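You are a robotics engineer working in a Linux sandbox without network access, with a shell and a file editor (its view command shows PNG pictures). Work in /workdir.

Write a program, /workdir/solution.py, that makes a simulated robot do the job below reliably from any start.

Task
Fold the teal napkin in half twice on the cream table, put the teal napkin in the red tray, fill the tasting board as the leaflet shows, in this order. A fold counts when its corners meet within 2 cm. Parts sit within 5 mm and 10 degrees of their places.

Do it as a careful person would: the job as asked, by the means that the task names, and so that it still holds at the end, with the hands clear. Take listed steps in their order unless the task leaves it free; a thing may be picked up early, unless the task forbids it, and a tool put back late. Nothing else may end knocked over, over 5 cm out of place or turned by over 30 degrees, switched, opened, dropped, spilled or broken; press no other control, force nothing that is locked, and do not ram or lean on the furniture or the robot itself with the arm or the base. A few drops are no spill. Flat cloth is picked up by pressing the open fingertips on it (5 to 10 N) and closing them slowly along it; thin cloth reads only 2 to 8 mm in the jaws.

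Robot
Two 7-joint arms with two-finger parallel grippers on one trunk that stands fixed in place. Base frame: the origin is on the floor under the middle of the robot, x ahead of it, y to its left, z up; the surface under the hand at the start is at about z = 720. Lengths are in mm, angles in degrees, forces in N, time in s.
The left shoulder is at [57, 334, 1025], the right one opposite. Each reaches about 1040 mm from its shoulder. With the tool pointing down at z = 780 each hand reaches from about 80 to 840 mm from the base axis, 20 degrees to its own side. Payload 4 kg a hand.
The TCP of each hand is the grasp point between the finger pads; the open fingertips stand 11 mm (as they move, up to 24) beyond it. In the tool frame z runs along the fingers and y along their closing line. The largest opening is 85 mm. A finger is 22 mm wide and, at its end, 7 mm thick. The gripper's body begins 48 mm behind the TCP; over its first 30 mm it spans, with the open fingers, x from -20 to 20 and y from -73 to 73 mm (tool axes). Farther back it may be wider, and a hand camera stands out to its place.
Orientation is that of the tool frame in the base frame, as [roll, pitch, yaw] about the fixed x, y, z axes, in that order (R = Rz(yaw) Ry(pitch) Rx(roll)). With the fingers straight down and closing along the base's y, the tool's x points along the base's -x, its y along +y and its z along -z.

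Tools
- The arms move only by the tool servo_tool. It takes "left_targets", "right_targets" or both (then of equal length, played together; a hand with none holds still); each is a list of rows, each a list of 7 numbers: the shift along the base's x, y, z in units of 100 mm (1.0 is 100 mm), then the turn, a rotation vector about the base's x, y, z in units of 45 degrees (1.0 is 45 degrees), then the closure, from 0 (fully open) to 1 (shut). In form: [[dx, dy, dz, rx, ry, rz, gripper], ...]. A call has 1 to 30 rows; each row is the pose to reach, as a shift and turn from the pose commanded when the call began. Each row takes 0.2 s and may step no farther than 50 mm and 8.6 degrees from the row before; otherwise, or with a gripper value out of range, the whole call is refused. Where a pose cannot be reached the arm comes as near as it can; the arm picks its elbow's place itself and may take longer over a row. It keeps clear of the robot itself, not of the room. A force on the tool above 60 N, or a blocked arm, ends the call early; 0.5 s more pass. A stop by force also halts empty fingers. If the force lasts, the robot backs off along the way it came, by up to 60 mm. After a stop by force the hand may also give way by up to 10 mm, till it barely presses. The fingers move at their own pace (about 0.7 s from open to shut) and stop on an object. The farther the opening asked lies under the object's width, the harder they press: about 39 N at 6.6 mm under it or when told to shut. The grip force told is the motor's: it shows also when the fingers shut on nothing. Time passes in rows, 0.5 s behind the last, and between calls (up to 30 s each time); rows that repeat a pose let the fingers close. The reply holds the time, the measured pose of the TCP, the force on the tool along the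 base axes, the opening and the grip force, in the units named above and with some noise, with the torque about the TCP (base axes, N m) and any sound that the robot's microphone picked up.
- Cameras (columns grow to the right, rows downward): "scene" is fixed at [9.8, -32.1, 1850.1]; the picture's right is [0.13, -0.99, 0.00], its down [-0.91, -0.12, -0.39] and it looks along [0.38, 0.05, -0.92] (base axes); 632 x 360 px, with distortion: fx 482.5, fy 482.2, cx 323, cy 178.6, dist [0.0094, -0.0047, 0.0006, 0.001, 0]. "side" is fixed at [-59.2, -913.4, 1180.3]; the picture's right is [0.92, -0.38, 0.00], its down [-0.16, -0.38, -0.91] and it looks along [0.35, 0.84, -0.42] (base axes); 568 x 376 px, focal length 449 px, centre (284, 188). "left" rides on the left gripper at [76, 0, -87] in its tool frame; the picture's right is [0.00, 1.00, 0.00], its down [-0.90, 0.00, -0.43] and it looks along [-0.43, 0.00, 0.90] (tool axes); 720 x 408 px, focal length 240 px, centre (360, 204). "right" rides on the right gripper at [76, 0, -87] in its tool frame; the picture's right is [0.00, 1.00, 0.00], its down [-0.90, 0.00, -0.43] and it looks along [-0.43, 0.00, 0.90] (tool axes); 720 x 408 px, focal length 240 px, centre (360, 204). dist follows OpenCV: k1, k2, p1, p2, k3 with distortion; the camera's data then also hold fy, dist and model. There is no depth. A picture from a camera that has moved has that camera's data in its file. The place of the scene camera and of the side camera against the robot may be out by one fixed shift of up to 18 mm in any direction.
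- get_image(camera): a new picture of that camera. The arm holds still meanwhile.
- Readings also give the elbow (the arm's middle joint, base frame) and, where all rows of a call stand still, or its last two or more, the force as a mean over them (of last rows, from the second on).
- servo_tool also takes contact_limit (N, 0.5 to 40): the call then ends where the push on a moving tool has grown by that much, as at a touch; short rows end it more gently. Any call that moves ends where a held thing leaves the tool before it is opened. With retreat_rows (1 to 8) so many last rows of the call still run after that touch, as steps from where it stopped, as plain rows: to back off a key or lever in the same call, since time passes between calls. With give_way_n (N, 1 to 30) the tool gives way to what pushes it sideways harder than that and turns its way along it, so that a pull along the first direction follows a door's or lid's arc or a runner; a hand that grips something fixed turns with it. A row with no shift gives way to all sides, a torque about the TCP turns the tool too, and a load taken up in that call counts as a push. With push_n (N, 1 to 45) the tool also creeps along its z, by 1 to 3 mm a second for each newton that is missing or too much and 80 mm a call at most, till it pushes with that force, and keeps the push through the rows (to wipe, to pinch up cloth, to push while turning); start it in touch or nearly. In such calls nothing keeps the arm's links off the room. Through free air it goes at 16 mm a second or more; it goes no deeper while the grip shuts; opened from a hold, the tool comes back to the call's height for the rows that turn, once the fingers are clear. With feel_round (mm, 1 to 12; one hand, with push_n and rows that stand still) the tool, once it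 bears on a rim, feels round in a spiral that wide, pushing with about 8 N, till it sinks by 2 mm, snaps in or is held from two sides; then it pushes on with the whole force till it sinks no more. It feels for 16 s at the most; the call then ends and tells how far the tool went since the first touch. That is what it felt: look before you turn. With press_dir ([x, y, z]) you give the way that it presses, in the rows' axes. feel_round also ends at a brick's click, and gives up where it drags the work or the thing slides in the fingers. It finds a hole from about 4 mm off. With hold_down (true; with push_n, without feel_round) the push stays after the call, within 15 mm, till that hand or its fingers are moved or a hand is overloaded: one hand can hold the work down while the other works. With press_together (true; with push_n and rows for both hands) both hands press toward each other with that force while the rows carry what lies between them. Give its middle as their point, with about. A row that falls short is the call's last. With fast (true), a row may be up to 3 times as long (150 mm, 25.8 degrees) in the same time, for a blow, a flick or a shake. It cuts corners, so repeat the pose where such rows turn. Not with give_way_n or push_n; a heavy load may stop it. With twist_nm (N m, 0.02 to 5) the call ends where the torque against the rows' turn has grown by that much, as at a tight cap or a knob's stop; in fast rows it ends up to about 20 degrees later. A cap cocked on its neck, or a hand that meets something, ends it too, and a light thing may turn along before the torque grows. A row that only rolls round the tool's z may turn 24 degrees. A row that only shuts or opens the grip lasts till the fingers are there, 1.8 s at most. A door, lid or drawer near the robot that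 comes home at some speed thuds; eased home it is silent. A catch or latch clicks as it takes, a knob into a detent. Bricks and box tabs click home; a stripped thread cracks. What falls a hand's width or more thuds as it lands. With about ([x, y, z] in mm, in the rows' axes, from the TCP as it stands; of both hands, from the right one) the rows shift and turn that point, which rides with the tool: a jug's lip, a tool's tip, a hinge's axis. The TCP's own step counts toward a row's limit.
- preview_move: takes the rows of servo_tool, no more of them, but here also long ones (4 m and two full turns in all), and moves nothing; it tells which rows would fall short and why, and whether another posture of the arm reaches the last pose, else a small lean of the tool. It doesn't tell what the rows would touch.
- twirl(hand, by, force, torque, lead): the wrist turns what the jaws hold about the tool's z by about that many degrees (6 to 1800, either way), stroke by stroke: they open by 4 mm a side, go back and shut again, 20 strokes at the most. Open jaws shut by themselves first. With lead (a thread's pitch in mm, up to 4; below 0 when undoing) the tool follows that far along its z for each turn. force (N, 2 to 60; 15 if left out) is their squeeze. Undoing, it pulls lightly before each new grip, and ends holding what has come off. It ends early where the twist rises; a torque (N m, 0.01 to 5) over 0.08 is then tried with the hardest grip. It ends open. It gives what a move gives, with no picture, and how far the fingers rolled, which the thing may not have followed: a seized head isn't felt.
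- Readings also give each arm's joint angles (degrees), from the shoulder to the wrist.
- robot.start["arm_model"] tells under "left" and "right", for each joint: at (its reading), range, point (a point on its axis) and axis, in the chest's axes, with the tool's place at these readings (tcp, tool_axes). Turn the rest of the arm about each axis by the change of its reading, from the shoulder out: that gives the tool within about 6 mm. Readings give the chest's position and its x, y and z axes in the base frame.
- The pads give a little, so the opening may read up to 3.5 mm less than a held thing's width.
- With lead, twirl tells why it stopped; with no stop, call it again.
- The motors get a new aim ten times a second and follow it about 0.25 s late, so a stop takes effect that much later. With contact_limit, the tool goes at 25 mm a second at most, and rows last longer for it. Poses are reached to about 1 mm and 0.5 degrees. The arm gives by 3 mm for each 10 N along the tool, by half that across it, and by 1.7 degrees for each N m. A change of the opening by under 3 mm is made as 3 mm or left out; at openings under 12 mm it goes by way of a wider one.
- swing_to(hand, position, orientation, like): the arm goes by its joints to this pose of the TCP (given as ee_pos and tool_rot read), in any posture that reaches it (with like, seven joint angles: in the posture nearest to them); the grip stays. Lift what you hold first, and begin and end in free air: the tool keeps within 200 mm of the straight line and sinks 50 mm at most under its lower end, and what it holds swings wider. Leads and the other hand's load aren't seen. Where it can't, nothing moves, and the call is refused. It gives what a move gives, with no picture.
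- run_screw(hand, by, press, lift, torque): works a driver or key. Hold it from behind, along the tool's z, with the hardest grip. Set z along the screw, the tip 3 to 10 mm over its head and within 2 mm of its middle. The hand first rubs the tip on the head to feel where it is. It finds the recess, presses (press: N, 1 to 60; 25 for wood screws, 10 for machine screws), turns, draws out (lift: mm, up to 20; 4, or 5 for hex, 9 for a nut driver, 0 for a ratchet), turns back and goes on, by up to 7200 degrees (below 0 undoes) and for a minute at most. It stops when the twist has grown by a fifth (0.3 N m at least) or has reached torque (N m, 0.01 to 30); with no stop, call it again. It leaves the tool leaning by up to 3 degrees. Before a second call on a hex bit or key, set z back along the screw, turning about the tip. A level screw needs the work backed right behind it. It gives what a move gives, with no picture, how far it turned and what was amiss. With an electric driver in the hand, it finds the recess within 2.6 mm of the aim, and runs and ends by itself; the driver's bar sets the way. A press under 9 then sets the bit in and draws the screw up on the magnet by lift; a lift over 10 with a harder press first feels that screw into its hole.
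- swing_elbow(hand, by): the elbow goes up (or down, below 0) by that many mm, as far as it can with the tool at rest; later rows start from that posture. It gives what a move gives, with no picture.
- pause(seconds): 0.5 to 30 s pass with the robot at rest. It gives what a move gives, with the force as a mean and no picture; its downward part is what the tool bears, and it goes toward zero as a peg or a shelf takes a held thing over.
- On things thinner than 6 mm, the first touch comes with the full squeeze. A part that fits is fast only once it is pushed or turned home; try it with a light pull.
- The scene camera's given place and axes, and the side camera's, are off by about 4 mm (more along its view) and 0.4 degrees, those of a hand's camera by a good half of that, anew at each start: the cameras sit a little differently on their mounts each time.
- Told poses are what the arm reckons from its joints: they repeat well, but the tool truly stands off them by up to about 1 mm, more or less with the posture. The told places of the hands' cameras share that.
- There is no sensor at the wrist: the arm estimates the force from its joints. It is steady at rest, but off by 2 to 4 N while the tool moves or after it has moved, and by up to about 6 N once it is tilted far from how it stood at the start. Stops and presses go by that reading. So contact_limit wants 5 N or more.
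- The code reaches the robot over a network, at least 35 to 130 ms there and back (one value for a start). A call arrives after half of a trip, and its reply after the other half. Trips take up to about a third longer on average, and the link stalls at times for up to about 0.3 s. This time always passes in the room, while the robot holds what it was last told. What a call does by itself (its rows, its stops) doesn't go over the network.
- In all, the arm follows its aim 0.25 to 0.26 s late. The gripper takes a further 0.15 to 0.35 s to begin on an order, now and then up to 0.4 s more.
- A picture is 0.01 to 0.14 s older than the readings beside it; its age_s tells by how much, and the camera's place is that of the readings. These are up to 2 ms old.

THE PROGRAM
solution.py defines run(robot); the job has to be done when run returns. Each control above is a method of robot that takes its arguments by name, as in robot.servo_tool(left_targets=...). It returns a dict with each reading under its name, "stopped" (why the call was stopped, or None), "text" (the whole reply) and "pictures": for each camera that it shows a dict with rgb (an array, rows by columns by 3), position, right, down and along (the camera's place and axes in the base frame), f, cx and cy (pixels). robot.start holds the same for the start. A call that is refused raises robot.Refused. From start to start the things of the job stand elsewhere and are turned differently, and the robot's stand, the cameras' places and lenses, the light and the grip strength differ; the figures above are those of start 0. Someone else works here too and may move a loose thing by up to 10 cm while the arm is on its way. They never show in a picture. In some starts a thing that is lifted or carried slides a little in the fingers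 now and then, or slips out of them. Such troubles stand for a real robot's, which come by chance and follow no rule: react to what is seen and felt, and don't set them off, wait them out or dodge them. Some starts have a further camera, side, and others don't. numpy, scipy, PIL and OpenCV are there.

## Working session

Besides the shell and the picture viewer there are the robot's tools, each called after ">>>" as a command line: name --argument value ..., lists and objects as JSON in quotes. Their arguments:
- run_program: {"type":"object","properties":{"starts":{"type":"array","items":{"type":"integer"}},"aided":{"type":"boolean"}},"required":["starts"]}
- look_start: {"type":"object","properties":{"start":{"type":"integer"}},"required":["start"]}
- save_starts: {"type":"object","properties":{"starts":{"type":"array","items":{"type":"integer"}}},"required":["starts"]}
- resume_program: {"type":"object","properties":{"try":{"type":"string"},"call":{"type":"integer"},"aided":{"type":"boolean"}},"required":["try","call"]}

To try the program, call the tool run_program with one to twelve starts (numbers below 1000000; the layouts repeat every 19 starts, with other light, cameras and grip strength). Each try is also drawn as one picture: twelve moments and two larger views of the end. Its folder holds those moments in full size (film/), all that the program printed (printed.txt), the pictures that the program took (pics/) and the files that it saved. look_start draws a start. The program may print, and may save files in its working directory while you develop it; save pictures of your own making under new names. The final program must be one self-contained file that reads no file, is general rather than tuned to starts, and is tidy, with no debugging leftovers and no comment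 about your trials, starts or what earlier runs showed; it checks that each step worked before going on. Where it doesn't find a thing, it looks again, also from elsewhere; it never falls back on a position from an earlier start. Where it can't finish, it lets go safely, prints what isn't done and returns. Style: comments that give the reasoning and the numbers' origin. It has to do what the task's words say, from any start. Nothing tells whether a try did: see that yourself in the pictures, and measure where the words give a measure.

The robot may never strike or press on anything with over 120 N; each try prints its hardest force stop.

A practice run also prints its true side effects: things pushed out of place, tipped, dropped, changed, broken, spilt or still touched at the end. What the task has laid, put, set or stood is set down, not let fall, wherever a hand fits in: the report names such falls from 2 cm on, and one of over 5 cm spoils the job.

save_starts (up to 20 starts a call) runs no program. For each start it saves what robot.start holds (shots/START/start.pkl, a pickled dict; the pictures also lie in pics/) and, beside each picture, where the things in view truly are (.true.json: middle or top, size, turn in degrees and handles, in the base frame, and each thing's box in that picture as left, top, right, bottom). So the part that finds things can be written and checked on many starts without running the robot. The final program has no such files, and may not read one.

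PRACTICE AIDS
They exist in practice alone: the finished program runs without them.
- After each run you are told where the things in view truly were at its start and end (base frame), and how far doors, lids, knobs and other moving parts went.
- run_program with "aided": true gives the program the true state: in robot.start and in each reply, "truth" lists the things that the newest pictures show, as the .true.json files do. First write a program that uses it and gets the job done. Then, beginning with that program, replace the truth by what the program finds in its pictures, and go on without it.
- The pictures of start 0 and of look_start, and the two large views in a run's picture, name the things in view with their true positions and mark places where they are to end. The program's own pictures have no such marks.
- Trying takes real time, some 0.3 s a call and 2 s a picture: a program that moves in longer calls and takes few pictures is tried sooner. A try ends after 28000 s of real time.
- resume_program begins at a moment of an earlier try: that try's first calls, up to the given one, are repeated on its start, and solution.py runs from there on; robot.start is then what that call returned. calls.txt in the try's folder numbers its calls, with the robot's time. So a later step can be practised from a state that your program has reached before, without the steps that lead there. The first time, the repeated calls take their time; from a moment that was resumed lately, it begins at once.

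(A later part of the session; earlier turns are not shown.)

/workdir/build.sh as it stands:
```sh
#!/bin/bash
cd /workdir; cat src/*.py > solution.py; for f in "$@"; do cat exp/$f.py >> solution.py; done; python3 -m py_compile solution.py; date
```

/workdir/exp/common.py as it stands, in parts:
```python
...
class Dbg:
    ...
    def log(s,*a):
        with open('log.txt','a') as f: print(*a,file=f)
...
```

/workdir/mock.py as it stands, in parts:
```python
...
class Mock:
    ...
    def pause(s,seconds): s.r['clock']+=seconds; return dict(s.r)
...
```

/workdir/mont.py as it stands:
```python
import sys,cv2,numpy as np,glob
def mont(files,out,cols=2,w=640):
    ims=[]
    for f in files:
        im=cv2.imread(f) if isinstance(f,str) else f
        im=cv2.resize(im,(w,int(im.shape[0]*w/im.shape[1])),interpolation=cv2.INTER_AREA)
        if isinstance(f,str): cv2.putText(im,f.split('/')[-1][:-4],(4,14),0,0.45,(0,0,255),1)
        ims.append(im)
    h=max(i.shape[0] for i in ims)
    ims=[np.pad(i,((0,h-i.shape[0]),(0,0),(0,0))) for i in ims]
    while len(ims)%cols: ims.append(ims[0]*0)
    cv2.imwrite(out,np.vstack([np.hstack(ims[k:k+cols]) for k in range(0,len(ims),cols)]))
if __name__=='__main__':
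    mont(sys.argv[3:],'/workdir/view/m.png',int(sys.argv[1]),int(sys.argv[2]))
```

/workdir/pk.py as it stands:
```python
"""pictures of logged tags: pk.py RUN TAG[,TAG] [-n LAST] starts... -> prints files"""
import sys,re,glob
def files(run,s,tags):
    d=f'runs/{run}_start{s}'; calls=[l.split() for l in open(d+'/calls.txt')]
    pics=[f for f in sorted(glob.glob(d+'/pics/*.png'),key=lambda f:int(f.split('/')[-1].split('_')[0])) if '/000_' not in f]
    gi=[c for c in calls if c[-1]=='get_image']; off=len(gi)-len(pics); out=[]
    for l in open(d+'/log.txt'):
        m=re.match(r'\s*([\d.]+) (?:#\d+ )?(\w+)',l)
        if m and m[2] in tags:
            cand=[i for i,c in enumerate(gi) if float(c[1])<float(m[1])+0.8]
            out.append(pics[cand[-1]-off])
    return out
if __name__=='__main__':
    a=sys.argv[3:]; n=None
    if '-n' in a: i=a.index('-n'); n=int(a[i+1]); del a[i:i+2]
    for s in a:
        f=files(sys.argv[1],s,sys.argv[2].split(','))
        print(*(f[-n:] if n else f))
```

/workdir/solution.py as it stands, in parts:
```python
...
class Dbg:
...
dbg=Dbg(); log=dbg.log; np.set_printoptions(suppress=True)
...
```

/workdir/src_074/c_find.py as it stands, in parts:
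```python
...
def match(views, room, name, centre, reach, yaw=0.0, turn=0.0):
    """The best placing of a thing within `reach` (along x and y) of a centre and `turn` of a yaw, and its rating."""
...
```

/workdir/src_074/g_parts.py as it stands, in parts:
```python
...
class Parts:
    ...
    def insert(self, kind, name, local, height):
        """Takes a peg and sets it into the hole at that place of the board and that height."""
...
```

```bash
cd /workdir; cat src/a_motion.py
```

```text
from collections import namedtuple
from functools import cached_property, partial

import cv2
import numpy as np
from scipy import ndimage, optimize
from scipy.spatial.transform import Rotation

HANDS = ("left", "right")
OTHER = {"left": "right", "right": "left"}
UP = np.array([0.0, 0.0, 1.0])
FULL_OPEN = 85.0
HAND_CAMERA = np.array([76.0, 0.0, -87.0])   # in the tool's axes


class GiveUp(Exception):
    """A step that cannot be finished; the message says why."""


class Setback(GiveUp):
    """A step that went wrong, but may work when it is tried afresh."""


# ---------------------------------------------------------------- geometry

def unit(v):
    v = np.asarray(v, float)
    return v / max(np.linalg.norm(v), 1e-9)


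def norm(v):
    return float(np.linalg.norm(v))


def heading(degrees):
    return np.array([np.cos(np.radians(degrees)), np.sin(np.radians(degrees))])


def bearing(v):
    return float(np.degrees(np.arctan2(v[1], v[0])))


def perp(v):
    return np.array([-v[1], v[0]])


def wrap(angle, period=360.0):
    return (angle + period / 2) % period - period / 2


def at(xy, z):
    return np.array([xy[0], xy[1], z], float)


def tip_reach(opening):
    """How far the fingertips stand beyond the TCP: 11 mm open, 24 mm shut, on the arc of a 57 mm link."""
    return np.sqrt(57.15 ** 2 - (opening / 2 - 5.5) ** 2) - 32.55


def rotation(source, target):
    """The matrix of the shortest turn that takes one direction to another."""
    axis = np.cross(source, target)
    return Rotation.from_rotvec(unit(axis) * np.arctan2(norm(axis), np.dot(source, target))).as_matrix()


# ------------------------------------------------------------------ motion

class Pose:
    """A hand's aim: TCP, yaw about the vertical, lean and jaw opening.

    At yaw 0 the fingers point down and close along y, and the hand camera looks along +x. The yaw is not wrapped,
    since the last joint is not endless. `lean` is the level direction in which the fingers point, times the
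    degrees by which they do so.
    """

    def __init__(self, p, yaw, lean=(0.0, 0.0), opening=FULL_OPEN):
        self.p, self.yaw, self.opening = np.array(p, float), float(yaw), float(opening)
        self.lean = np.array(lean, float)

    @classmethod
    def of(cls, p, axes, near_yaw, opening):
        """The pose with those tool axes, its yaw within half a turn of `near_yaw`."""
        lean = unit(axes[:2, 2]) * np.degrees(np.arccos(np.clip(-axes[2, 2], -1, 1)))
        turn = cls(p, 0.0, lean).axes.T @ axes
        return cls(p, near_yaw + wrap(-bearing(turn[:2, 0]) - near_yaw), lean, opening)

    def but(self, **changes):
        return Pose(**{**vars(self), **changes})

    def shifted(self, by):
        return self.but(p=self.p + by)

    def turned(self, by):
        """Turned about the vertical, so that what the hand holds upright stays so."""
        return self.but(yaw=self.yaw + by, lean=norm(self.lean) * heading(bearing(self.lean) + by))

    def towards(self, other, t):
        return Pose(**{k: v + t * (getattr(other, k) - v) for k, v in vars(self).items()})

    @property
    def axes(self):
        tilt = Rotation.from_rotvec([self.lean[1], -self.lean[0], 0.0], degrees=True)
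        return (tilt * Rotation.from_euler("z", self.yaw, degrees=True)).as_matrix() @ np.diag([-1.0, 1.0, -1.0])


class Arms:
    """The robot's tools in terms of absolute poses."""

    SHOULDER = {"left": np.array([57.0, 334.0, 1025.0]), "right": np.array([57.0, -334.0, 1025.0])}
    UPPER_ARM, FOREARM, WRIST_BACK = 421.0, 314.0, 310.0   # from the arm model; the last runs from the wrist joint to the TCP
    WRIST_RANGE = (280.0, 715.0)   # shoulder to wrist joint: 260 mm folded up and 734 mm stretched, less margins

    def __init__(self, robot):
        self.robot, self.reply = robot, robot.start
        self.yaw, self.opening = {}, {}
        self.lens = {hand: np.zeros(3) for hand in HANDS}   # how far each camera sits off its told place, in its axes
        self.cream = {}                                     # the table's colour in each camera's first picture
        for hand in HANDS:
            self.unwrap_yaw(hand)
            self.opening[hand] = min(self.width(hand), FULL_OPEN) if self.squeeze(hand) < 10 else 0.0

    def width(self, hand):
        return self.reply[hand + "_grip_width"]

    def squeeze(self, hand):
        return self.reply[hand + "_finger_force"]

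    def force(self, hand):
        return np.array(self.reply.get(hand + "_mean force", self.reply[hand + "_wrist_force"]), float)

    def pose(self, hand):
        """The measured pose, with the opening that was last asked for."""
        axes = Rotation.from_euler("xyz", self.reply[hand + "_tool_rot"], degrees=True).as_matrix()
        return Pose.of(self.reply[hand + "_ee_pos"], axes, self.yaw[hand], self.opening[hand])

    def extension(self, hand, pose):
        """The vector from the shoulder to the wrist joint."""
        return pose.p - self.WRIST_BACK * pose.axes[:, 2] - self.SHOULDER[hand]

    def overreach(self, hand, pose):
        """The vector by which the wrist would have to lie beyond its range."""
        arm = self.extension(hand, pose)
        return unit(arm) * (norm(arm) - np.clip(norm(arm), *self.WRIST_RANGE))

    def wrist_bend(self, hand, pose):
        """The angle between the forearm and the tool when the elbow is up."""
        arm = self.extension(hand, pose)
        way, length = unit(arm), np.clip(norm(arm), *self.WRIST_RANGE)
        along = (length ** 2 + self.FOREARM ** 2 - self.UPPER_ARM ** 2) / (2 * length * self.FOREARM)
        forearm = along * way + np.sqrt(1 - along ** 2) * unit(way * way[2] - UP)
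        return float(np.degrees(np.arccos(forearm @ pose.axes[:, 2])))

    def reaches(self, hand, pose):
        return not self.overreach(hand, pose).any() and self.wrist_bend(hand, pose) < 110   # that joint ends at 117

    def middle_yaw(self, hand, place):
        """The yaw at which the last joint is in the middle of its range: the camera then faces the shoulder."""
        return bearing(place[:2] - self.SHOULDER[hand][:2]) + (180.0 if hand == "left" else -180.0)

    def unwrap_yaw(self, hand):
        joint = self.reply[hand + "_joint angles"][6]
        middle = self.middle_yaw(hand, np.array(self.reply[hand + "_ee_pos"]))
        self.yaw[hand] = middle - joint if hand == "left" else middle + joint

    def allowed_yaw(self, hand, place, yaw, period=360.0, near=None):
        """Of the yaws that equal `yaw` up to `period`, the one nearest to `near` that the last joint has room for."""
        middle = self.middle_yaw(hand, place)
        near = self.yaw[hand] if near is None else near
        options = middle + wrap(yaw - middle, period) + period * np.arange(-180 // period - 1, 180 // period + 2)
        return float(min(options, key=lambda y: abs(y - near) + 100 * max(abs(y - middle) - 160, 0)))

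    def call(self, tool, **arguments):
        try:
            self.reply = getattr(self.robot, tool)(**arguments)
        except self.robot.Refused as why:
            raise Setback(f"the robot refused a move: {why}") from None
        return self.reply

    def picture(self, hand):
        view = View(self.robot.get_image(camera=hand)["pictures"][hand], self.width(hand), self.lens[hand], self.cream.get(hand))
        if hand not in self.cream:
            self.cream[hand] = view.cream
        return view

    def play(self, rows, **options):
        """Plays one pose per row for each hand in `rows`; returns why it was stopped, or None."""
        base = {hand: self.pose(hand) for hand in rows}
        count = len(next(iter(rows.values())))
        first = 0
        while first < count:
            # A call takes 30 rows, and its turns must stay under half a revolution to be unambiguous.
            last = first + 1
            while last < min(first + 30, count) and all(abs(rows[h][last].yaw - base[h].yaw) < 150 for h in rows):
                last += 1
            targets = {}
            for hand, poses in rows.items():
                targets[hand + "_targets"] = [self._row(base[hand], pose) for pose in poses[first:last]]
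                base[hand] = poses[last - 1]
                self.yaw[hand], self.opening[hand] = base[hand].yaw, base[hand].opening
            stopped = self.call("servo_tool", **targets, **options)["stopped"]
            if stopped:
                return stopped
            if not options and any(norm(self.pose(hand).p - base[hand].p) > 12 for hand in rows):
                return "the arm fell short of its aim"
            first = last
        return None

    @staticmethod
    def _row(base, pose):
        turn = Rotation.from_matrix(pose.axes @ base.axes.T).as_rotvec(degrees=True)
        closure = np.clip(1 - pose.opening / FULL_OPEN, 0, 1)
        return [float(v) for v in (*(pose.p - base.p) / 100, *turn / 45, closure)]

    def move(self, ways, step=40.0, rest=0, again=True, **options):
        """Moves each hand in `ways` through its poses in straight lines, `step` mm a row, then rests some rows."""
        ways = {hand: way if isinstance(way, list) else [way] for hand, way in ways.items()}
        now = {hand: self.pose(hand) for hand in ways}
        rows = {hand: [] for hand in ways}
        for goals in zip(*ways.values()):
            goals = dict(zip(ways, goals))
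            count = 1
            for hand, goal in goals.items():
                turn = np.hypot(goal.yaw - now[hand].yaw, norm(goal.lean - now[hand].lean))
                count = max(count, int(np.ceil(norm(goal.p - now[hand].p) / step)), int(np.ceil(turn / 7.5)))
            for hand, goal in goals.items():
                rows[hand] += [now[hand].towards(goal, (i + 1) / count) for i in range(count)]
            now = goals
        stopped = self.play({hand: poses + poses[-1:] * rest for hand, poses in rows.items()}, **options)
        if stopped and again and any(words in self.reply["text"] for words in ("would meet", "at its end")):
            # The elbows drift as the hands turn. At their highest, each is on its own side and the wrists are least bent.
            for hand in HANDS:
                self.call("swing_elbow", hand=hand, by=300)
            now = {hand: self.pose(hand) for hand in rows}
            reached = np.argmin(np.sum([[norm(pose.p - now[hand].p) + abs(pose.yaw - now[hand].yaw) for pose in rows[hand]]
                                        for hand in rows], axis=0))
            return self.move({hand: poses[reached:] for hand, poses in rows.items()}, step, rest, False, **options)
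        return stopped


# ------------------------------------------------------------------ vision

# Each colour's middle and spread in `tint`, as red less green, blue less green, and green.
COLOURS = {
    "table": ((0.0, -0.02, -0.1), (0.05, 0.07, 0.6)),
    "white": ((-0.04, 0.17, -0.1), (0.06, 0.1, 0.5)),
    "wood": ((0.26, -0.24, -0.6), (0.14, 0.15, 0.9)),
    "red": ((0.9, 0.07, -1.1), (0.42, 0.25, 1.4)),
    "vanilla": ((0.0, -0.06, 0.0), (0.05, 0.09, 0.4)),
    "strawberry": ((0.3, 0.19, -0.25), (0.17, 0.1, 0.5)),
    "chocolate": ((0.24, -0.03, -1.05), (0.15, 0.1, 0.5)),
    "cup": ((-0.03, 0.15, -0.2), (0.08, 0.11, 0.7)),
    "yellow band": ((0.17, -1.0, -0.3), (0.16, 0.55, 0.8)),
    "pink band": ((0.7, 0.42, -0.7), (0.35, 0.22, 0.9)),
    "number": ((0.45, -0.65, -0.4), (0.22, 0.35, 0.6)),
    "wafer": ((0.2, -0.4, -0.5), (0.15, 0.22, 1.0)),
    "spoon": ((-0.8, 0.12, -0.3), (0.45, 0.3, 0.9)),
}


class View:
    """A picture with its camera: goes between pixels and places in the base frame."""

    def __init__(self, picture, opening, shift=(0.0, 0.0, 0.0), known_cream=None):
        self.rgb, self.opening, self.known_cream, self.shades = np.asarray(picture["rgb"], np.uint8), opening, known_cream, {}
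        self.axes = np.array([picture["right"], picture["down"], picture["along"]], float)
        self.position = np.array(picture["position"], float) + shift @ self.axes
        self.matrix = np.array([[picture["f"], 0, picture["cx"]],
                                [0, picture.get("fy", picture["f"]), picture["cy"]], [0, 0, 1]], float)
        # cx and cy count from the picture's corner, array indices from the middle of the first pixel.
        self.matrix[:2, 2] -= 0.5
        self.dist = np.array(picture.get("dist", np.zeros(5)), float)

    def pixels(self, points):
        local = (np.asarray(points, float) - self.position) @ self.axes.T
        depth = np.maximum(local[..., 2], 1e-3)
        x, y = np.clip(local[..., 0] / depth, -3, 3), np.clip(local[..., 1] / depth, -3, 3)
        k1, k2, p1, p2, k3 = self.dist
        r2 = x * x + y * y
        radial = 1 + r2 * (k1 + r2 * (k2 + r2 * k3))
        x, y = x * radial + 2 * p1 * x * y + p2 * (r2 + 2 * x * x), y * radial + p1 * (r2 + 2 * y * y) + 2 * p2 * x * y
        return np.stack([self.matrix[0, 2] + self.matrix[0, 0] * x, self.matrix[1, 2] + self.matrix[1, 1] * y], -1)

    def pixel_size(self, points):
        """The millimetres that a pixel spans at each of the points."""
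        return (points - self.position) @ self.axes[2] / self.matrix[0, 0]

    def rays(self, pixels):
        pixels = np.asarray(pixels, float)
        flat = cv2.undistortPoints(pixels.reshape(-1, 1, 2), self.matrix, self.dist).reshape(pixels.shape)
        return np.concatenate([flat, np.ones_like(flat[..., :1])], -1) @ self.axes

    def on_plane(self, pixels, z):
        """The x and y at which the pixels' rays meet the level plane at height z."""
        rays = self.rays(pixels)
        return self.position[:2] + rays[..., :2] * ((z - self.position[2]) / np.minimum(rays[..., 2:], -1e-3))

    def sample(self, points, image=None):
        """The picture (or an image of its size) at an array of places; 0 outside it."""
        where = self.pixels(points).astype(np.float32)
        return cv2.remap(self.rgb if image is None else image, where[..., 0], where[..., 1], cv2.INTER_LINEAR)

    @cached_property
    def clear(self):
        """1 where the picture shows the room, 0 where a hand camera sees its own fingers."""
        rows, columns = np.indices(self.rgb.shape[:2])
        # The fingertips are 120 mm from the lens, so 2 px to the mm; their links slope away down the picture.
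        aside = np.abs(columns - self.matrix[0, 2]) - self.opening
        tips = 222 + 15 * (self.opening / FULL_OPEN) ** 3
        fingers = (aside > -10) & (rows > tips + 0.5 * np.maximum(aside - 45, 0))
        return (~fingers & (rows < 365)).astype(np.float32)

    @cached_property
    def logs(self):
        """Log of red, green and blue: differences of these do not change with the brightness."""
        return np.log(cv2.GaussianBlur(self.rgb.astype(np.float32), (0, 0), 0.7) + 8)

    @cached_property
    def cream(self):
        """The `logs` of the table: the median over the pixels on it that come near to the colour expected of it."""
        # Once that colour is known, what is redder (the board) or bluer (the rack, the leaflet) can be left out.
        expected, redder, bluer = ([5.25, 5.2, 5.07], 0.3, 0.3) if self.known_cream is None else (self.known_cream, 0.2, 0.04)
        logs = self.logs[::6, ::6]
        places = self.on_plane(6.0 * np.moveaxis(np.indices(logs.shape[:2])[::-1], 0, -1), TABLE)
        red, green, blue = np.moveaxis(logs - expected, -1, 0)
        near = (np.abs(red - green) < redder) & (blue - green > -0.42) & (blue - green < bluer) & (logs[..., 1] > np.log(70))
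        near &= (self.clear[::6, ::6] > 0) & (np.abs(places[..., 0] - 540) < 270) & (np.abs(places[..., 1]) < 550)
        return np.float32(np.median(logs[near], axis=0) if near.sum() > 30 else expected)

    @cached_property
    def tint(self):
        """`logs` less those of the table, which takes out the light's and the camera's colour cast."""
        return self.logs - self.cream

    @cached_property
    def teal(self):
        """About 0.85 on teal things and 0.25 in their sheen; 0.1 on grey ones, 0 on the table."""
        return self.tint @ np.array([-1, 0.5, 0.5], np.float32)

    @cached_property
    def yellow(self):
        """0.35 on a wafer and more on the number; at most 0.18 on the board's wood, 0 on the table."""
        return (self.tint @ np.array([-0.5, 1.5, -1], np.float32)) * (self.teal < 0.1)

    def shade(self, name):
        """How well, from 0 to 1, each pixel fits a colour, an "edge" or a small "dark" spot, or does "not"."""
        if name not in self.shades:
            green = self.tint[..., 1]
            if name.startswith("not "):
                fit = 1 - self.shade(name[4:])
            elif name == "dark":
                disc = cv2.getStructuringElement(cv2.MORPH_ELLIPSE, (25, 25))
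                fit = cv2.morphologyEx(green, cv2.MORPH_BLACKHAT, disc) / 0.5 - 0.2
            elif name == "edge":
                smooth = cv2.GaussianBlur(self.tint, (0, 0), 1.0)
                fit = cv2.morphologyEx(smooth, cv2.MORPH_GRADIENT, np.ones((3, 3))).max(-1) / 0.09 - 0.35
            else:
                middle, spread = np.float32(COLOURS[name])
                colour = np.stack([self.tint[..., 0] - green, self.tint[..., 2] - green, green], -1)
                fit = 2 - np.sum(((colour - middle) / spread) ** 2, axis=-1)
            self.shades[name] = np.clip(fit, 0, 1) * self.shows(name)
        return self.shades[name]

    def shows(self, name):
        """1 where a shade can be judged; the napkin may hide the red of the tray."""
        return self.clear * (self.teal < 0.2) if name.endswith("red") else self.clear

    def hole(self, mouth, radius, within=6.0):
        """Where the dark hole lies that is expected at the place `mouth`; None if there is none."""
        steps = np.arange(-within - radius - 3, within + radius + 3.1, 0.2)
        patch = mouth + np.stack(np.meshgrid(steps, steps, [0.0], indexing="ij"), -1)[:, :, 0]
        light, clear = self.sample(patch, self.logs[..., 0]), self.sample(patch, self.clear)
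        reach = round((radius + 2.5) / 0.2)
        distance = 0.2 * np.hypot(*np.mgrid[-reach:reach + 1, -reach:reach + 1])
        inside, around = distance < radius, (distance >= radius) & (distance < radius + 2.5)
        # One side of a hole's wall is lit. Cutting off the deepest black keeps the other side from pulling the fit over.
        light = np.maximum(light, np.percentile(light, 60) - 0.6)
        contrast = cv2.matchTemplate(light, np.float32(around / around.sum() - inside / inside.sum()), cv2.TM_CCORR)
        contrast[cv2.matchTemplate(clear, np.float32(inside / inside.sum()), cv2.TM_CCORR) < 0.99] = 0
        best = np.unravel_index(np.argmax(contrast), contrast.shape)
        found = patch[best[0] + reach, best[1] + reach]
        dbg.contrast = contrast.max()  #D
        return found if contrast.max() > 0.15 and norm(found - mouth) < within else None

    def peg_end(self, foot, radius):
        """Where a held peg ends that is expected to end at the place `foot`, before bare table; None if nowhere."""
        # Cast on the level of its end, the peg is a band that runs away from the camera.
        towards, steps = unit((self.position - foot)[:2]), np.arange(-18, 18, 0.2)
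        patch = foot[:2] + steps[:, None, None] * towards + steps[None, :, None] * perp(towards)
        tint = self.sample(np.dstack([patch, np.full(patch.shape[:2], foot[2])]), self.tint)
        hue = tint[..., ::2] - tint[..., 1:2]
        band = (np.linalg.norm(hue - np.median(hue, axis=(0, 1)), axis=-1) > 0.15) & (np.abs(steps) < 9)
        last = np.argmax(0.2 * band.sum(1) < 2.6)
        if last < 10:
            return None
        end = band[max(last - 35, 0):last].sum(0)
        dbg.band = 0.2 * end.sum() / 35  #D
        return at(foot[:2] + (steps[last] - radius) * towards + (end @ steps) / end.sum() * perp(towards), foot[2])

    def covered_by(self, box, slanted=False):
        """The pixels that a box takes up; a slanted one is a wedge that rises along its first axis."""
        foot = box.corners()
        points = [at(p, TABLE) for p in foot] + [at(p, TABLE + box.height) for p in (foot[1:3] if slanted else foot)]
        points = np.array([a + t * (b - a) for a in points for b in points for t in np.linspace(0, 0.5, 6)])
        points = points[(points - self.position) @ self.axes[2] > 20]
        mask = np.zeros(self.rgb.shape[:2], np.uint8)
        if len(points) > 2:
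            cv2.fillConvexPoly(mask, cv2.convexHull(self.pixels(points).astype(np.int32)), 1)
        return mask > 0
```

```bash
cd /workdir; python3 fs.py 074 3864 3865 3866 3867 3870 3872 3873 | cut -c1-600; python3 fs.py 069 100 102 107 110 111 | cut -c1-600; cat crop.py
```

```text
3864 
  F304 score 84.8/0|2.0/27 score 84.8/0|2.0/22 score 84.8/0|2.0/20 P2.0/28|2.0/26 U2.0/28|2.0/27 hang 16,16z8/10/0/7 2.0/28|2.0/26 drag 5,9 
    look 6,9[315x158]t9 crea 6,8 look 6,9[158x314]t8 P2.9/28|5.9/5 A2.9/28|4.3/6 A2.9/27|4.0/28 stag 6,7L267/273 pinc 6,7L267/273 U2.9/28|4.0/28 hang 21z3/10/0/6 2.9/28|3.6/28 drag 8 look 9[159x158]t11 
    look 9[159x157]t10 look 9[160x156]t9 A85.1/0|3.2/8 A85.1/0|3.6/6 A85.1/0|2.9/28 p2.9 spin 10 half 6 draw 8 look 8[160x156]t14
3865 
  F378 score 84.8/0|2.0/28 score 84.8/0|2.0/21 score 84.8/0|2.0/29 P2.0/34|2.0/34 U2.0/33|2.0/33 hang 31,40z24/0/1/7 2.0/33|2.0/34 drag 15,20 
    look 15,21[159x320]t21 crea 12,13 look 9,14[158x316]t13 P2.0/34|8.5/8 A2.0/34|6.8/18 A2.0/34|8.0/6 A2.0/34|6.8/10 P9.5/28|7.5/8 A9.2/29|4.8/4 A8.5/31|3.2/34 A8.8/29|3.2/34 P5.2/3|5.5/3 A2.5/34|3.2/10 A2.5/34|3.5/4 A2.5/34|3.5/4 stag 2,17L278/264 pinc 2,17L278/264 U2.5/34|3.5/4 hang 31z12/0/1/20 2.5/34|3.2/4 drag 21 look 20[163x164]t18 
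    look 21[163x165]t18 look 22[164x162]t18 p2.0 spin 21 half 21 draw 20 look 20[165x160]t25
3866 
  F285 score 85.1/0|1.9/39 score 85.1/0|1.9/38 score 85.1/0|1.9/39 P1.9/39|1.9/39 U1.9/39|1.9/38 hang 16,27z10/10/0/5 1.9/39|1.9/39 drag 5,10 
    look 5,10[314x157]t10 crea 5,7 look 5,9[157x313]t8 P4.5/5|3.2/39 A3.8/9|3.2/38 A2.6/39|3.2/39 stag 10,12L249/268 pinc 10,12L249/268 U2.6/39|3.2/39 hang 37z5/26/0/3 2.6/39|3.2/39 drag 18 look 17[159x160]t19 
    look 17[159x160]t19 look 18[159x160]t19 A84.8/0|2.6/39 p2.6 spin 18 half 15 draw 12 look 12[158x157]t22
3867 
  F266 score 85.3/0|2.1/18 score 85.3/0|2.1/16 score 85.3/0|2.1/21 P2.1/24|2.1/24 U2.1/24|2.1/24 hang 5,21z7/5/0/2 2.1/24|2.1/23 drag 3,7 
    look 3,6[156x314]t7 crea 3,5 look 4,5[157x312]t6 P7.1/6|4.0/24 A3.1/24|4.0/24 stag 3,5L278/279 pinc 3,5L278/279 U2.7/24|4.0/24 hang 14z4/9/0/4 2.7/24|4.0/24 drag 9 look 9[160x158]t14 
    look 9[160x158]t11 TEXT 531.4 ['right hand out of reach, approached as far as t TEXT 534.1 ['right hand out of reach, approached as far as t look 9[158x159]t11 p2.3 spin 9 half 10 draw 10 look 9[161x161]t19 STOP servo_tool stopped in row 3 (left hand): the held thing SETBACK stopped in row 3 (left hand): the held thing left th
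3870 
  F254 score 85.3/0|2.1/22 score 85.3/0|2.1/22 score 85.3/0|8.4/4 P5.7/3|3.1/11 A3.1/5|2.3/16 A2.1/25|2.3/16 U2.1/25|2.1/16 hang 9,24z8/8/0/1 2.1/25|2.1/16 drag 2,4 
    look 2,4[322x158]t17 crea 1,4 look 2,4[158x319]t21 P2.7/25|6.1/4 A2.7/25|3.1/6 A2.7/25|2.7/25 stag 4,17L256/273 pinc 4,17L256/273 U2.7/25|2.7/25 hang 28z21/11/0/5 2.7/25|2.7/25 drag 17 look 17[163x164]t21 
    look 18[163x164]t18 look 18[163x168]t18 A85.3/0|4.4/4 A85.3/0|2.3/25 p2.3 spin 18 half 18 draw 17 look 18[168x165]t22 look 17[165x166]t22 STOP servo_tool stopped in row 13 (left hand): the held thin SETBACK stopped in row 13 (left hand): the held thing left t STOP servo_tool stopped in row 6 (left hand): the held thing SETBACK stopped in row 6 (left hand): the held thing left th STOP servo_tool stopped in row 3 (left hand): it sank and be
3872 
  F273 score 85.0/0|2.1/26 score 85.0/0|7.7/10 score 85.0/0|2.1/33 P5.6/4|2.1/33 A2.8/5|2.1/33 A2.1/33|2.1/32 U2.1/33|2.1/32 hang 9,16z7/7/2/0 2.1/33|2.1/33 drag 3,8 
    look 3,8[318x158]t7 crea 4,8 look 4,8[158x317]t7 P4.9/6|4.5/5 A2.8/33|3.8/11 A2.8/33|3.1/33 stag 3,18L259/277 pinc 3,18L259/277 U2.8/33|3.1/33 hang 33z1/24/2/0 2.8/32|3.1/33 drag 22 look 21[162x163]t18 
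    look 22[163x163]t18 look 20[162x162]t18 A85.0/0|2.1/33 p2.1 spin 20 half 21 draw 19 look 18[162x160]t34 STOP servo_tool stopped in row 10 (left hand): the held thin TEXT 662.1 ['heard: thud[[205.0, 266.0, 1415.0], [68.0, -337 SETBACK stopped in row 10 (left hand): the held thing left t
3873 
  F265 score 85.2/0|7.2/2 score 85.2/0|2.0/21 score 85.2/0|6.8/3 P2.0/22|2.0/22 U2.0/22|2.0/22 hang 19,22z5/5/0/1 2.0/22|2.0/22 drag 8,9 
    look 8,9[317x157]t9 crea 7,8 look 7,8[157x316]t7 P7.2/5|6.8/5 A2.8/22|5.2/4 A2.8/22|3.6/22 stag 7,16L256/271 pinc 7,16L256/271 U2.8/22|3.6/22 hang 33z5/28/0/4 2.8/22|3.6/21 drag 19 look 18[159x164]t20 
    look 18[160x164]t20 look 17[161x161]t20 A85.2/0|3.6/6 A85.2/0|4.8/3 A85.2/0|3.2/7 p3.2 spin 18 half 17 draw 13 look 13[161x159]t22
100 
  F233 score 85.3/0|5.5/3 score 85.3/0|4.1/3 score 85.3/0|2.0/27 P2.0/27|2.0/27 U2.0/27|2.0/26 hang 16,28z0/6/5/3 2.0/26|2.0/26 drag 7,7 
    look 7,7[317x160]t10 crea 6,7 look 6,6[159x315]t7 P2.9/27|3.5/27 stag 8,8L256/268 pinc 8,8L256/268 U2.9/27|3.5/26 hang 29z0/6/12/3 2.9/27|3.2/27 drag 8 look 8[161x160]t11 
    look 9[161x159]t13 look 10[160x158]t13 p2.9 spin 10 half 7 draw 8 look 8[162x156]t17 look 8[160x157]t16
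102 
  F263 score 84.9/0|2.1/26 score 84.9/0|2.1/33 score 84.9/0|2.1/31 P2.1/36|2.1/33 U2.1/36|2.1/32 hang 12,31z0/6/6/3 2.1/36|2.1/33 drag 7,8 
    look 7,8[158x318]t8 crea 7,8 look 7,7[158x316]t7 P5.5/4|8.1/10 A3.7/9|3.2/36 A3.7/12|3.2/36 stag 6,7L274/278 pinc 6,7L274/278 U3.7/12|3.2/36 hang 19z0/4/9/3 3.2/12|3.2/35 drag 9 look 9[160x159]t11 
    look 9[160x158]t10 look 9[160x157]t9 p2.3 spin 9 half 6 draw 8 look 8[162x157]t24 look 8[160x157]t16
107 
  F323 score 85.1/0|2.1/33 score 85.1/0|2.1/40 score 85.1/0|2.1/33 p2.1 P2.1/41|4.8/5 A2.1/41|2.5/5 A2.1/41|2.1/41 U2.1/41|2.1/41 hang 14,21z0/1/6/8 2.1/41|2.1/41 drag 6,10 
    look 6,10[316x157]t12 crea 5,6 look 5,6[158x315]t12 P2.9/41|2.9/41 stag 5,5L250/246 pinc 5,5L250/246 U2.9/40|2.9/41 hang 31z18/0/17/28 2.9/40|2.9/40 drag 21 look 21[161x167]t17 
    look 21[168x159]t17 look 22[160x170]t17 p2.5 spin 22 half 23 draw 23 look 22[160x171]t23 look 23[159x170]t23
110 
  F314 score 85.0/0|2.0/35 score 85.0/0|2.0/36 score 85.0/0|2.0/35 P2.0/36|2.0/36 U2.0/36|2.0/36 hang 10,14z7/10/0/3 2.0/35|2.0/36 drag 5,10 
    look 5,10[160x319]t11 crea 4,8 look 4,9[161x318]t10 P3.5/11|4.3/10 A3.1/18|3.9/12 A3.1/17|3.1/35 stag 5,8L276/280 pinc 5,8L276/280 U2.7/17|3.1/36 hang 30z3/9/0/3 2.7/17|3.1/36 drag 10 look 11[162x164]t15 
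    look 10[161x163]t10 look 10[163x161]t9 p2.0 spin 10 half 8 draw 11 look 11[164x163]t28
111 
  F264 score 85.2/0|2.0/36 score 85.2/0|2.0/37 score 85.2/0|2.0/37 P2.0/37|2.0/36 U2.0/37|2.0/37 hang 26,31z8/12/0/4 2.0/36|2.0/36 drag 8,14 
    look 8,14[159x318]t13 crea 5,13 look 5,13[159x316]t11 P11.2/36|3.2/36 A11.2/37|3.2/37 A2.9/37|3.2/36 stag 6,16L241/253 pinc 6,16L241/253 U2.9/37|3.2/37 hang 31z15/27/0/6 2.9/36|3.2/37 drag 23 look 23[170x160]t25 
    look 23[171x160]t26 look 24[172x163]t26 A85.2/0|2.9/14 p2.9 spin 24 half 22 draw 23 look 22[171x173]t23
import sys,cv2,mont
cols,w,x0,y0,x1,y1=map(int,sys.argv[1:7]); ims=[]
for f in sys.argv[7:]:
    im=cv2.imread(f)[y0:y1,x0:x1]; im=cv2.resize(im,(w,int(w*(y1-y0)/(x1-x0))),interpolation=cv2.INTER_CUBIC)
    cv2.putText(im,f.split('/')[-3].split('start')[-1]+':'+f.split('/')[-1][:-4],(4,14),0,0.45,(0,0,255),1); ims.append(im)
mont.mont(ims,'/workdir/view/m.png',cols,w)
```

```bash
cd /workdir; python3 mont.py 3 640 $(python3 pk.py 074 stage 3872 3873 3866 3864 3867 3870 | tr '\n' ' ') ; cp view/m.png view/a.png; for s in 3872 3873 3866 3864 3867 3870; do python3 pk.py 074 pinched -n 1 $s; done > /tmp/l; python3 mont.py 3 640 $(cat /tmp/l); cp view/m.png view/b.png
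```

```text
(no output)
```

View /workdir/view/b.png

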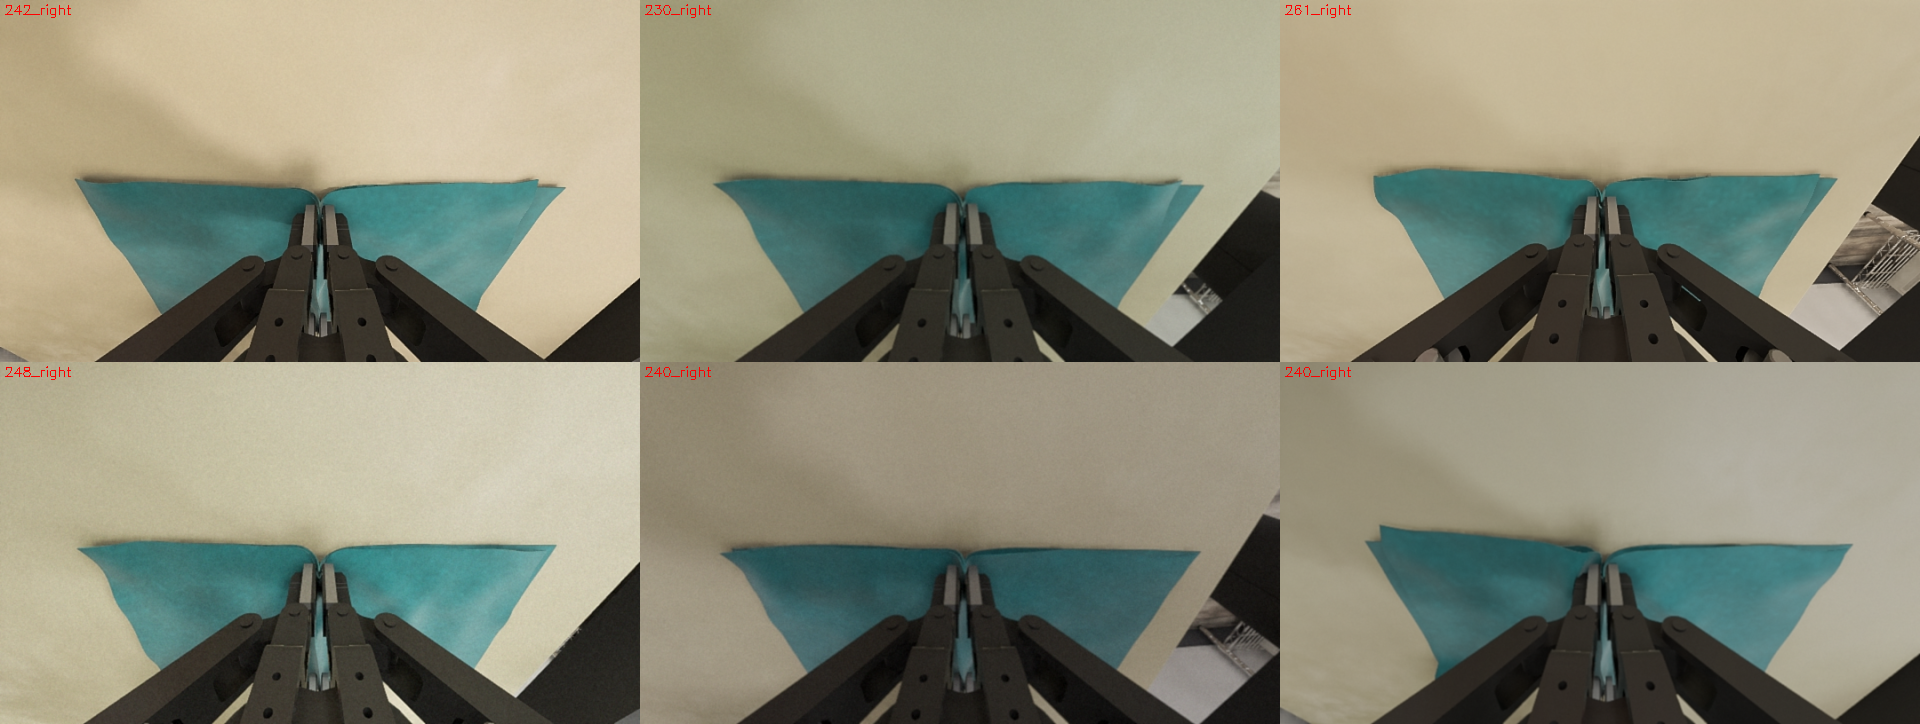

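```bash
cd /workdir; cat > /tmp/g.py <<'E'
import sys; sys.path.insert(0,'/workdir')
import pk,re
from sf import folds
out=[]
for run,s in [('074','3872'),('074','3873'),('074','3866'),('074','3870'),('074','3865'),('069','107'),('069','111'),('074','3864')]:
    L=[l for l in open(f'runs/{run}_start{s}/log.txt') if re.match(r'\s*[\d.]+ (?:#\d+ )?(look|dragged)\b',l)]
    F=pk.files(run,s,['look','dragged'])
    i=[k for k,l in enumerate(L) if 'dragged' in l][1]
    out.append((F[i],F[i+1]))
print(*[o[int(sys.argv[1])] for o in out])
E
python3 crop.py 4 480 260 90 460 290 $(python3 /tmp/g.py 1); cp view/m.png view/a.png; python3 crop.py 4 480 200 60 520 330 $(python3 /tmp/g.py 0); cp view/m.png view/b.png
```

```text
(no output)
```

View /workdir/view/a.png

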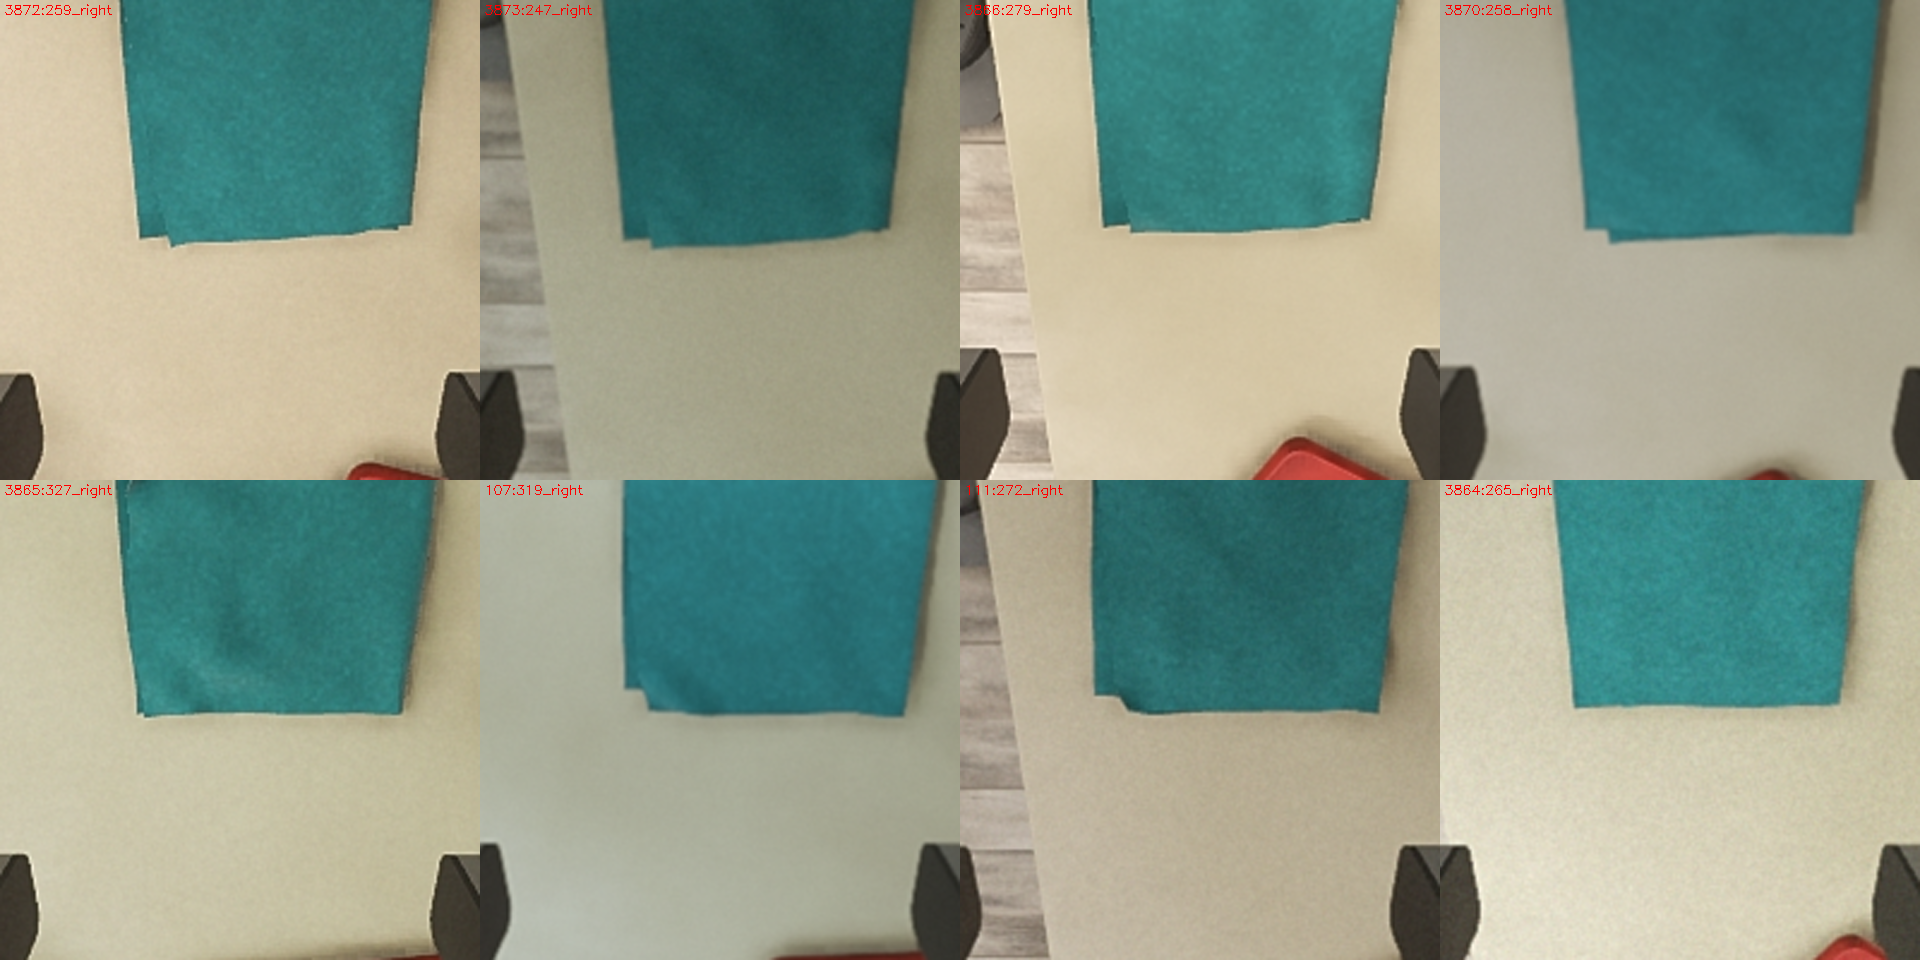

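View /workdir/view/b.png

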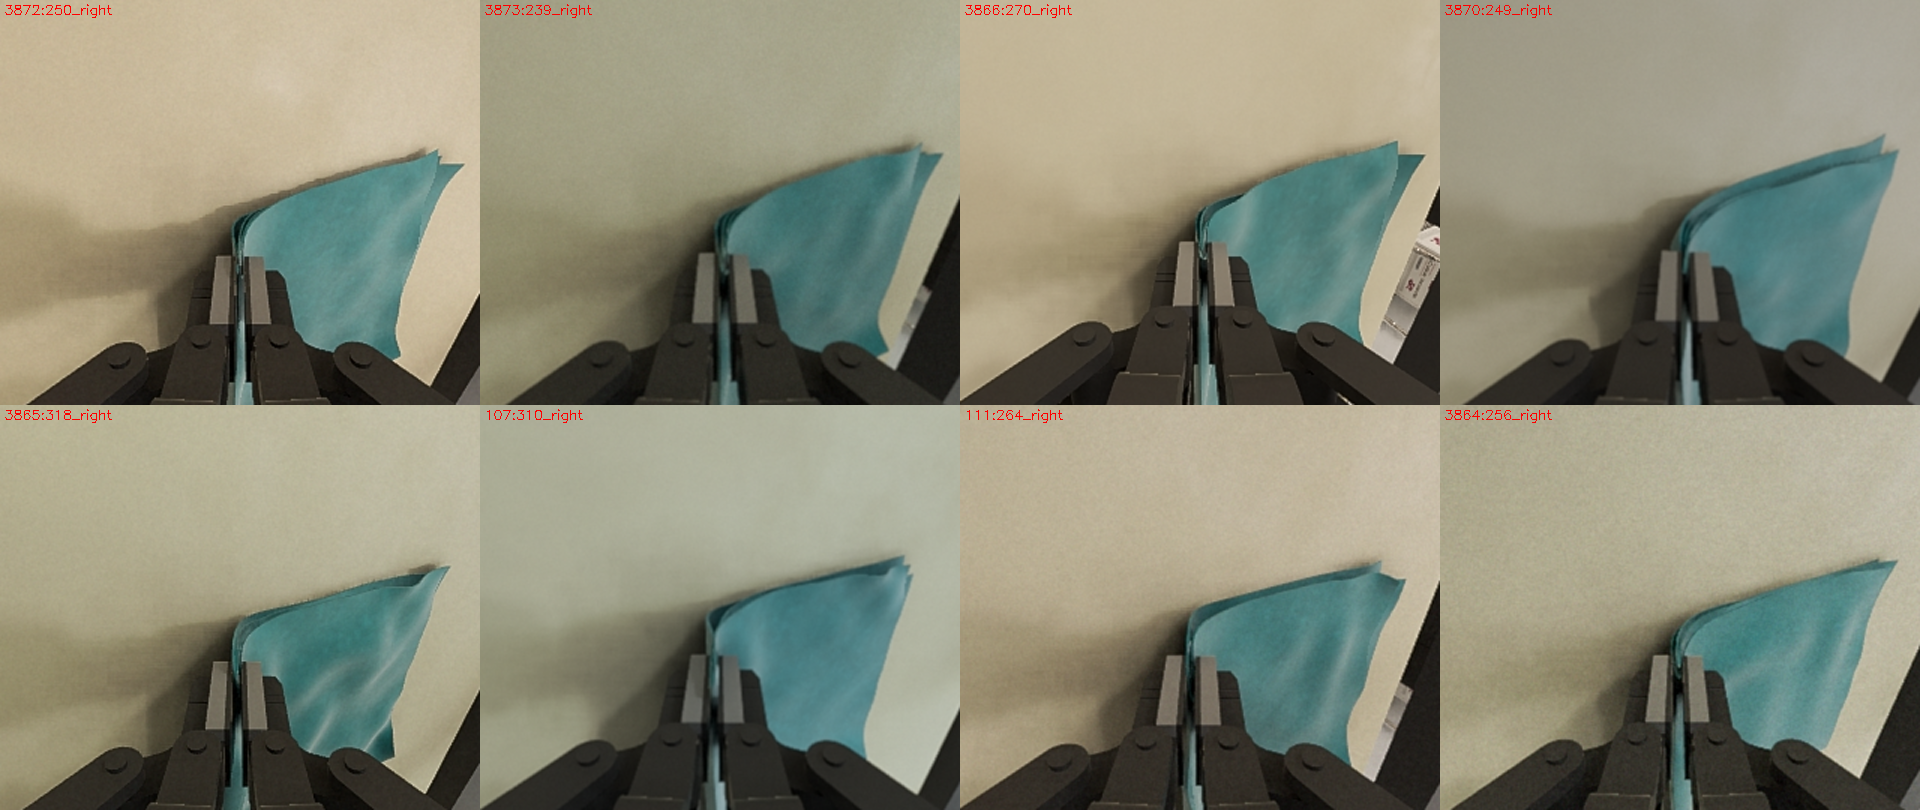

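```bash
cd /workdir; cp solution.py /tmp/sol074.py; cat > exp/e17.py <<'E'
run0=run; Arms=X
Dbg.now=lambda s:time.strftime("%H:%M:%S")
def run(robot):
    log('begin',dbg.now()); robot.pause(seconds=6); log('end',dbg.now())
    raise SystemExit
E
./build.sh common e17
```

```text
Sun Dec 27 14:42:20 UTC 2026
```

>>> run_program --starts '[112]' --aided true

```text
start 112: the program ran to its end; ended at 7 s after 1 calls; force stops 0; side effects: none; picture: runs/075_start112/film.png
truly, at the start (base frame, mm): teal napkin middle [605.0, -165.0, 740.0], its own corners [[636.0, -47.0, 721.0], [671.0, -148.0, 721.0], [661.0, -231.0, 721.0], [495.0, -160.0, 722.0]], 23% lying open; cream table top [655.0, -150.0, 720.0], turned -90.0 degrees; red tray top [627.0, -420.0, 724.0], turned -102.0 degrees; vanilla taster middle [593.0, 200.0, 750.0], turned -117.0 degrees; wafer roll middle [690.0, 302.0, 762.0], turned -86.0 degrees; gelato spoon middle [698.0, 182.0, 771.0], turned -86.0 degrees; strawberry taster middle [601.0, 11.0, 750.0], turned 69.0 degrees; wafer roll middle [692.0, 262.0, 762.0], turned -86.0 degrees; gelato spoon middle [701.0, 142.0, 771.0], turned -86.0 degrees; chocolate taster middle [604.0, 341.0, 750.0], turned -65.0 degrees; wafer roll middle [695.0, 222.0, 762.0], turned -86.0 degrees; gelato spoon middle [704.0, 103.0, 771.0], turned -86.0 degrees; table number middle [707.0, 63.0, 771.0], turned -86.0 degrees; tasting board middle [480.0, 175.0, 730.0], turned -90.0 degrees; garnish rack middle [698.0, 182.0, 734.0], turned -86.0 degrees; tasting leaflet middle [849.0, 260.0, 853.0], turned -91.0 degrees
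truly, at the end (base frame, mm): teal napkin middle [605.0, -165.0, 740.0], its own corners [[636.0, -47.0, 721.0], [671.0, -148.0, 721.0], [661.0, -231.0, 721.0], [495.0, -160.0, 722.0]], 23% lying open; cream table top [655.0, -150.0, 720.0], turned -90.0 degrees; red tray top [627.0, -420.0, 724.0], turned -102.0 degrees; vanilla taster middle [593.0, 200.0, 750.0], turned -117.0 degrees; wafer roll middle [690.0, 302.0, 762.0], turned -86.0 degrees; gelato spoon middle [698.0, 182.0, 771.0], turned -86.0 degrees; strawberry taster middle [601.0, 11.0, 750.0], turned 69.0 degrees; wafer roll middle [692.0, 262.0, 762.0], turned -86.0 degrees; gelato spoon middle [701.0, 142.0, 771.0], turned -86.0 degrees; chocolate taster middle [604.0, 341.0, 750.0], turned -65.0 degrees; wafer roll middle [695.0, 222.0, 762.0], turned -86.0 degrees; gelato spoon middle [704.0, 103.0, 771.0], turned -86.0 degrees; table number middle [707.0, 63.0, 771.0], turned -86.0 degrees; tasting board middle [480.0, 175.0, 730.0], turned -90.0 degrees; garnish rack middle [698.0, 182.0, 734.0], turned -86.0 degrees; tasting leaflet middle [849.0, 260.0, 853.0], turned -91.0 degrees
```

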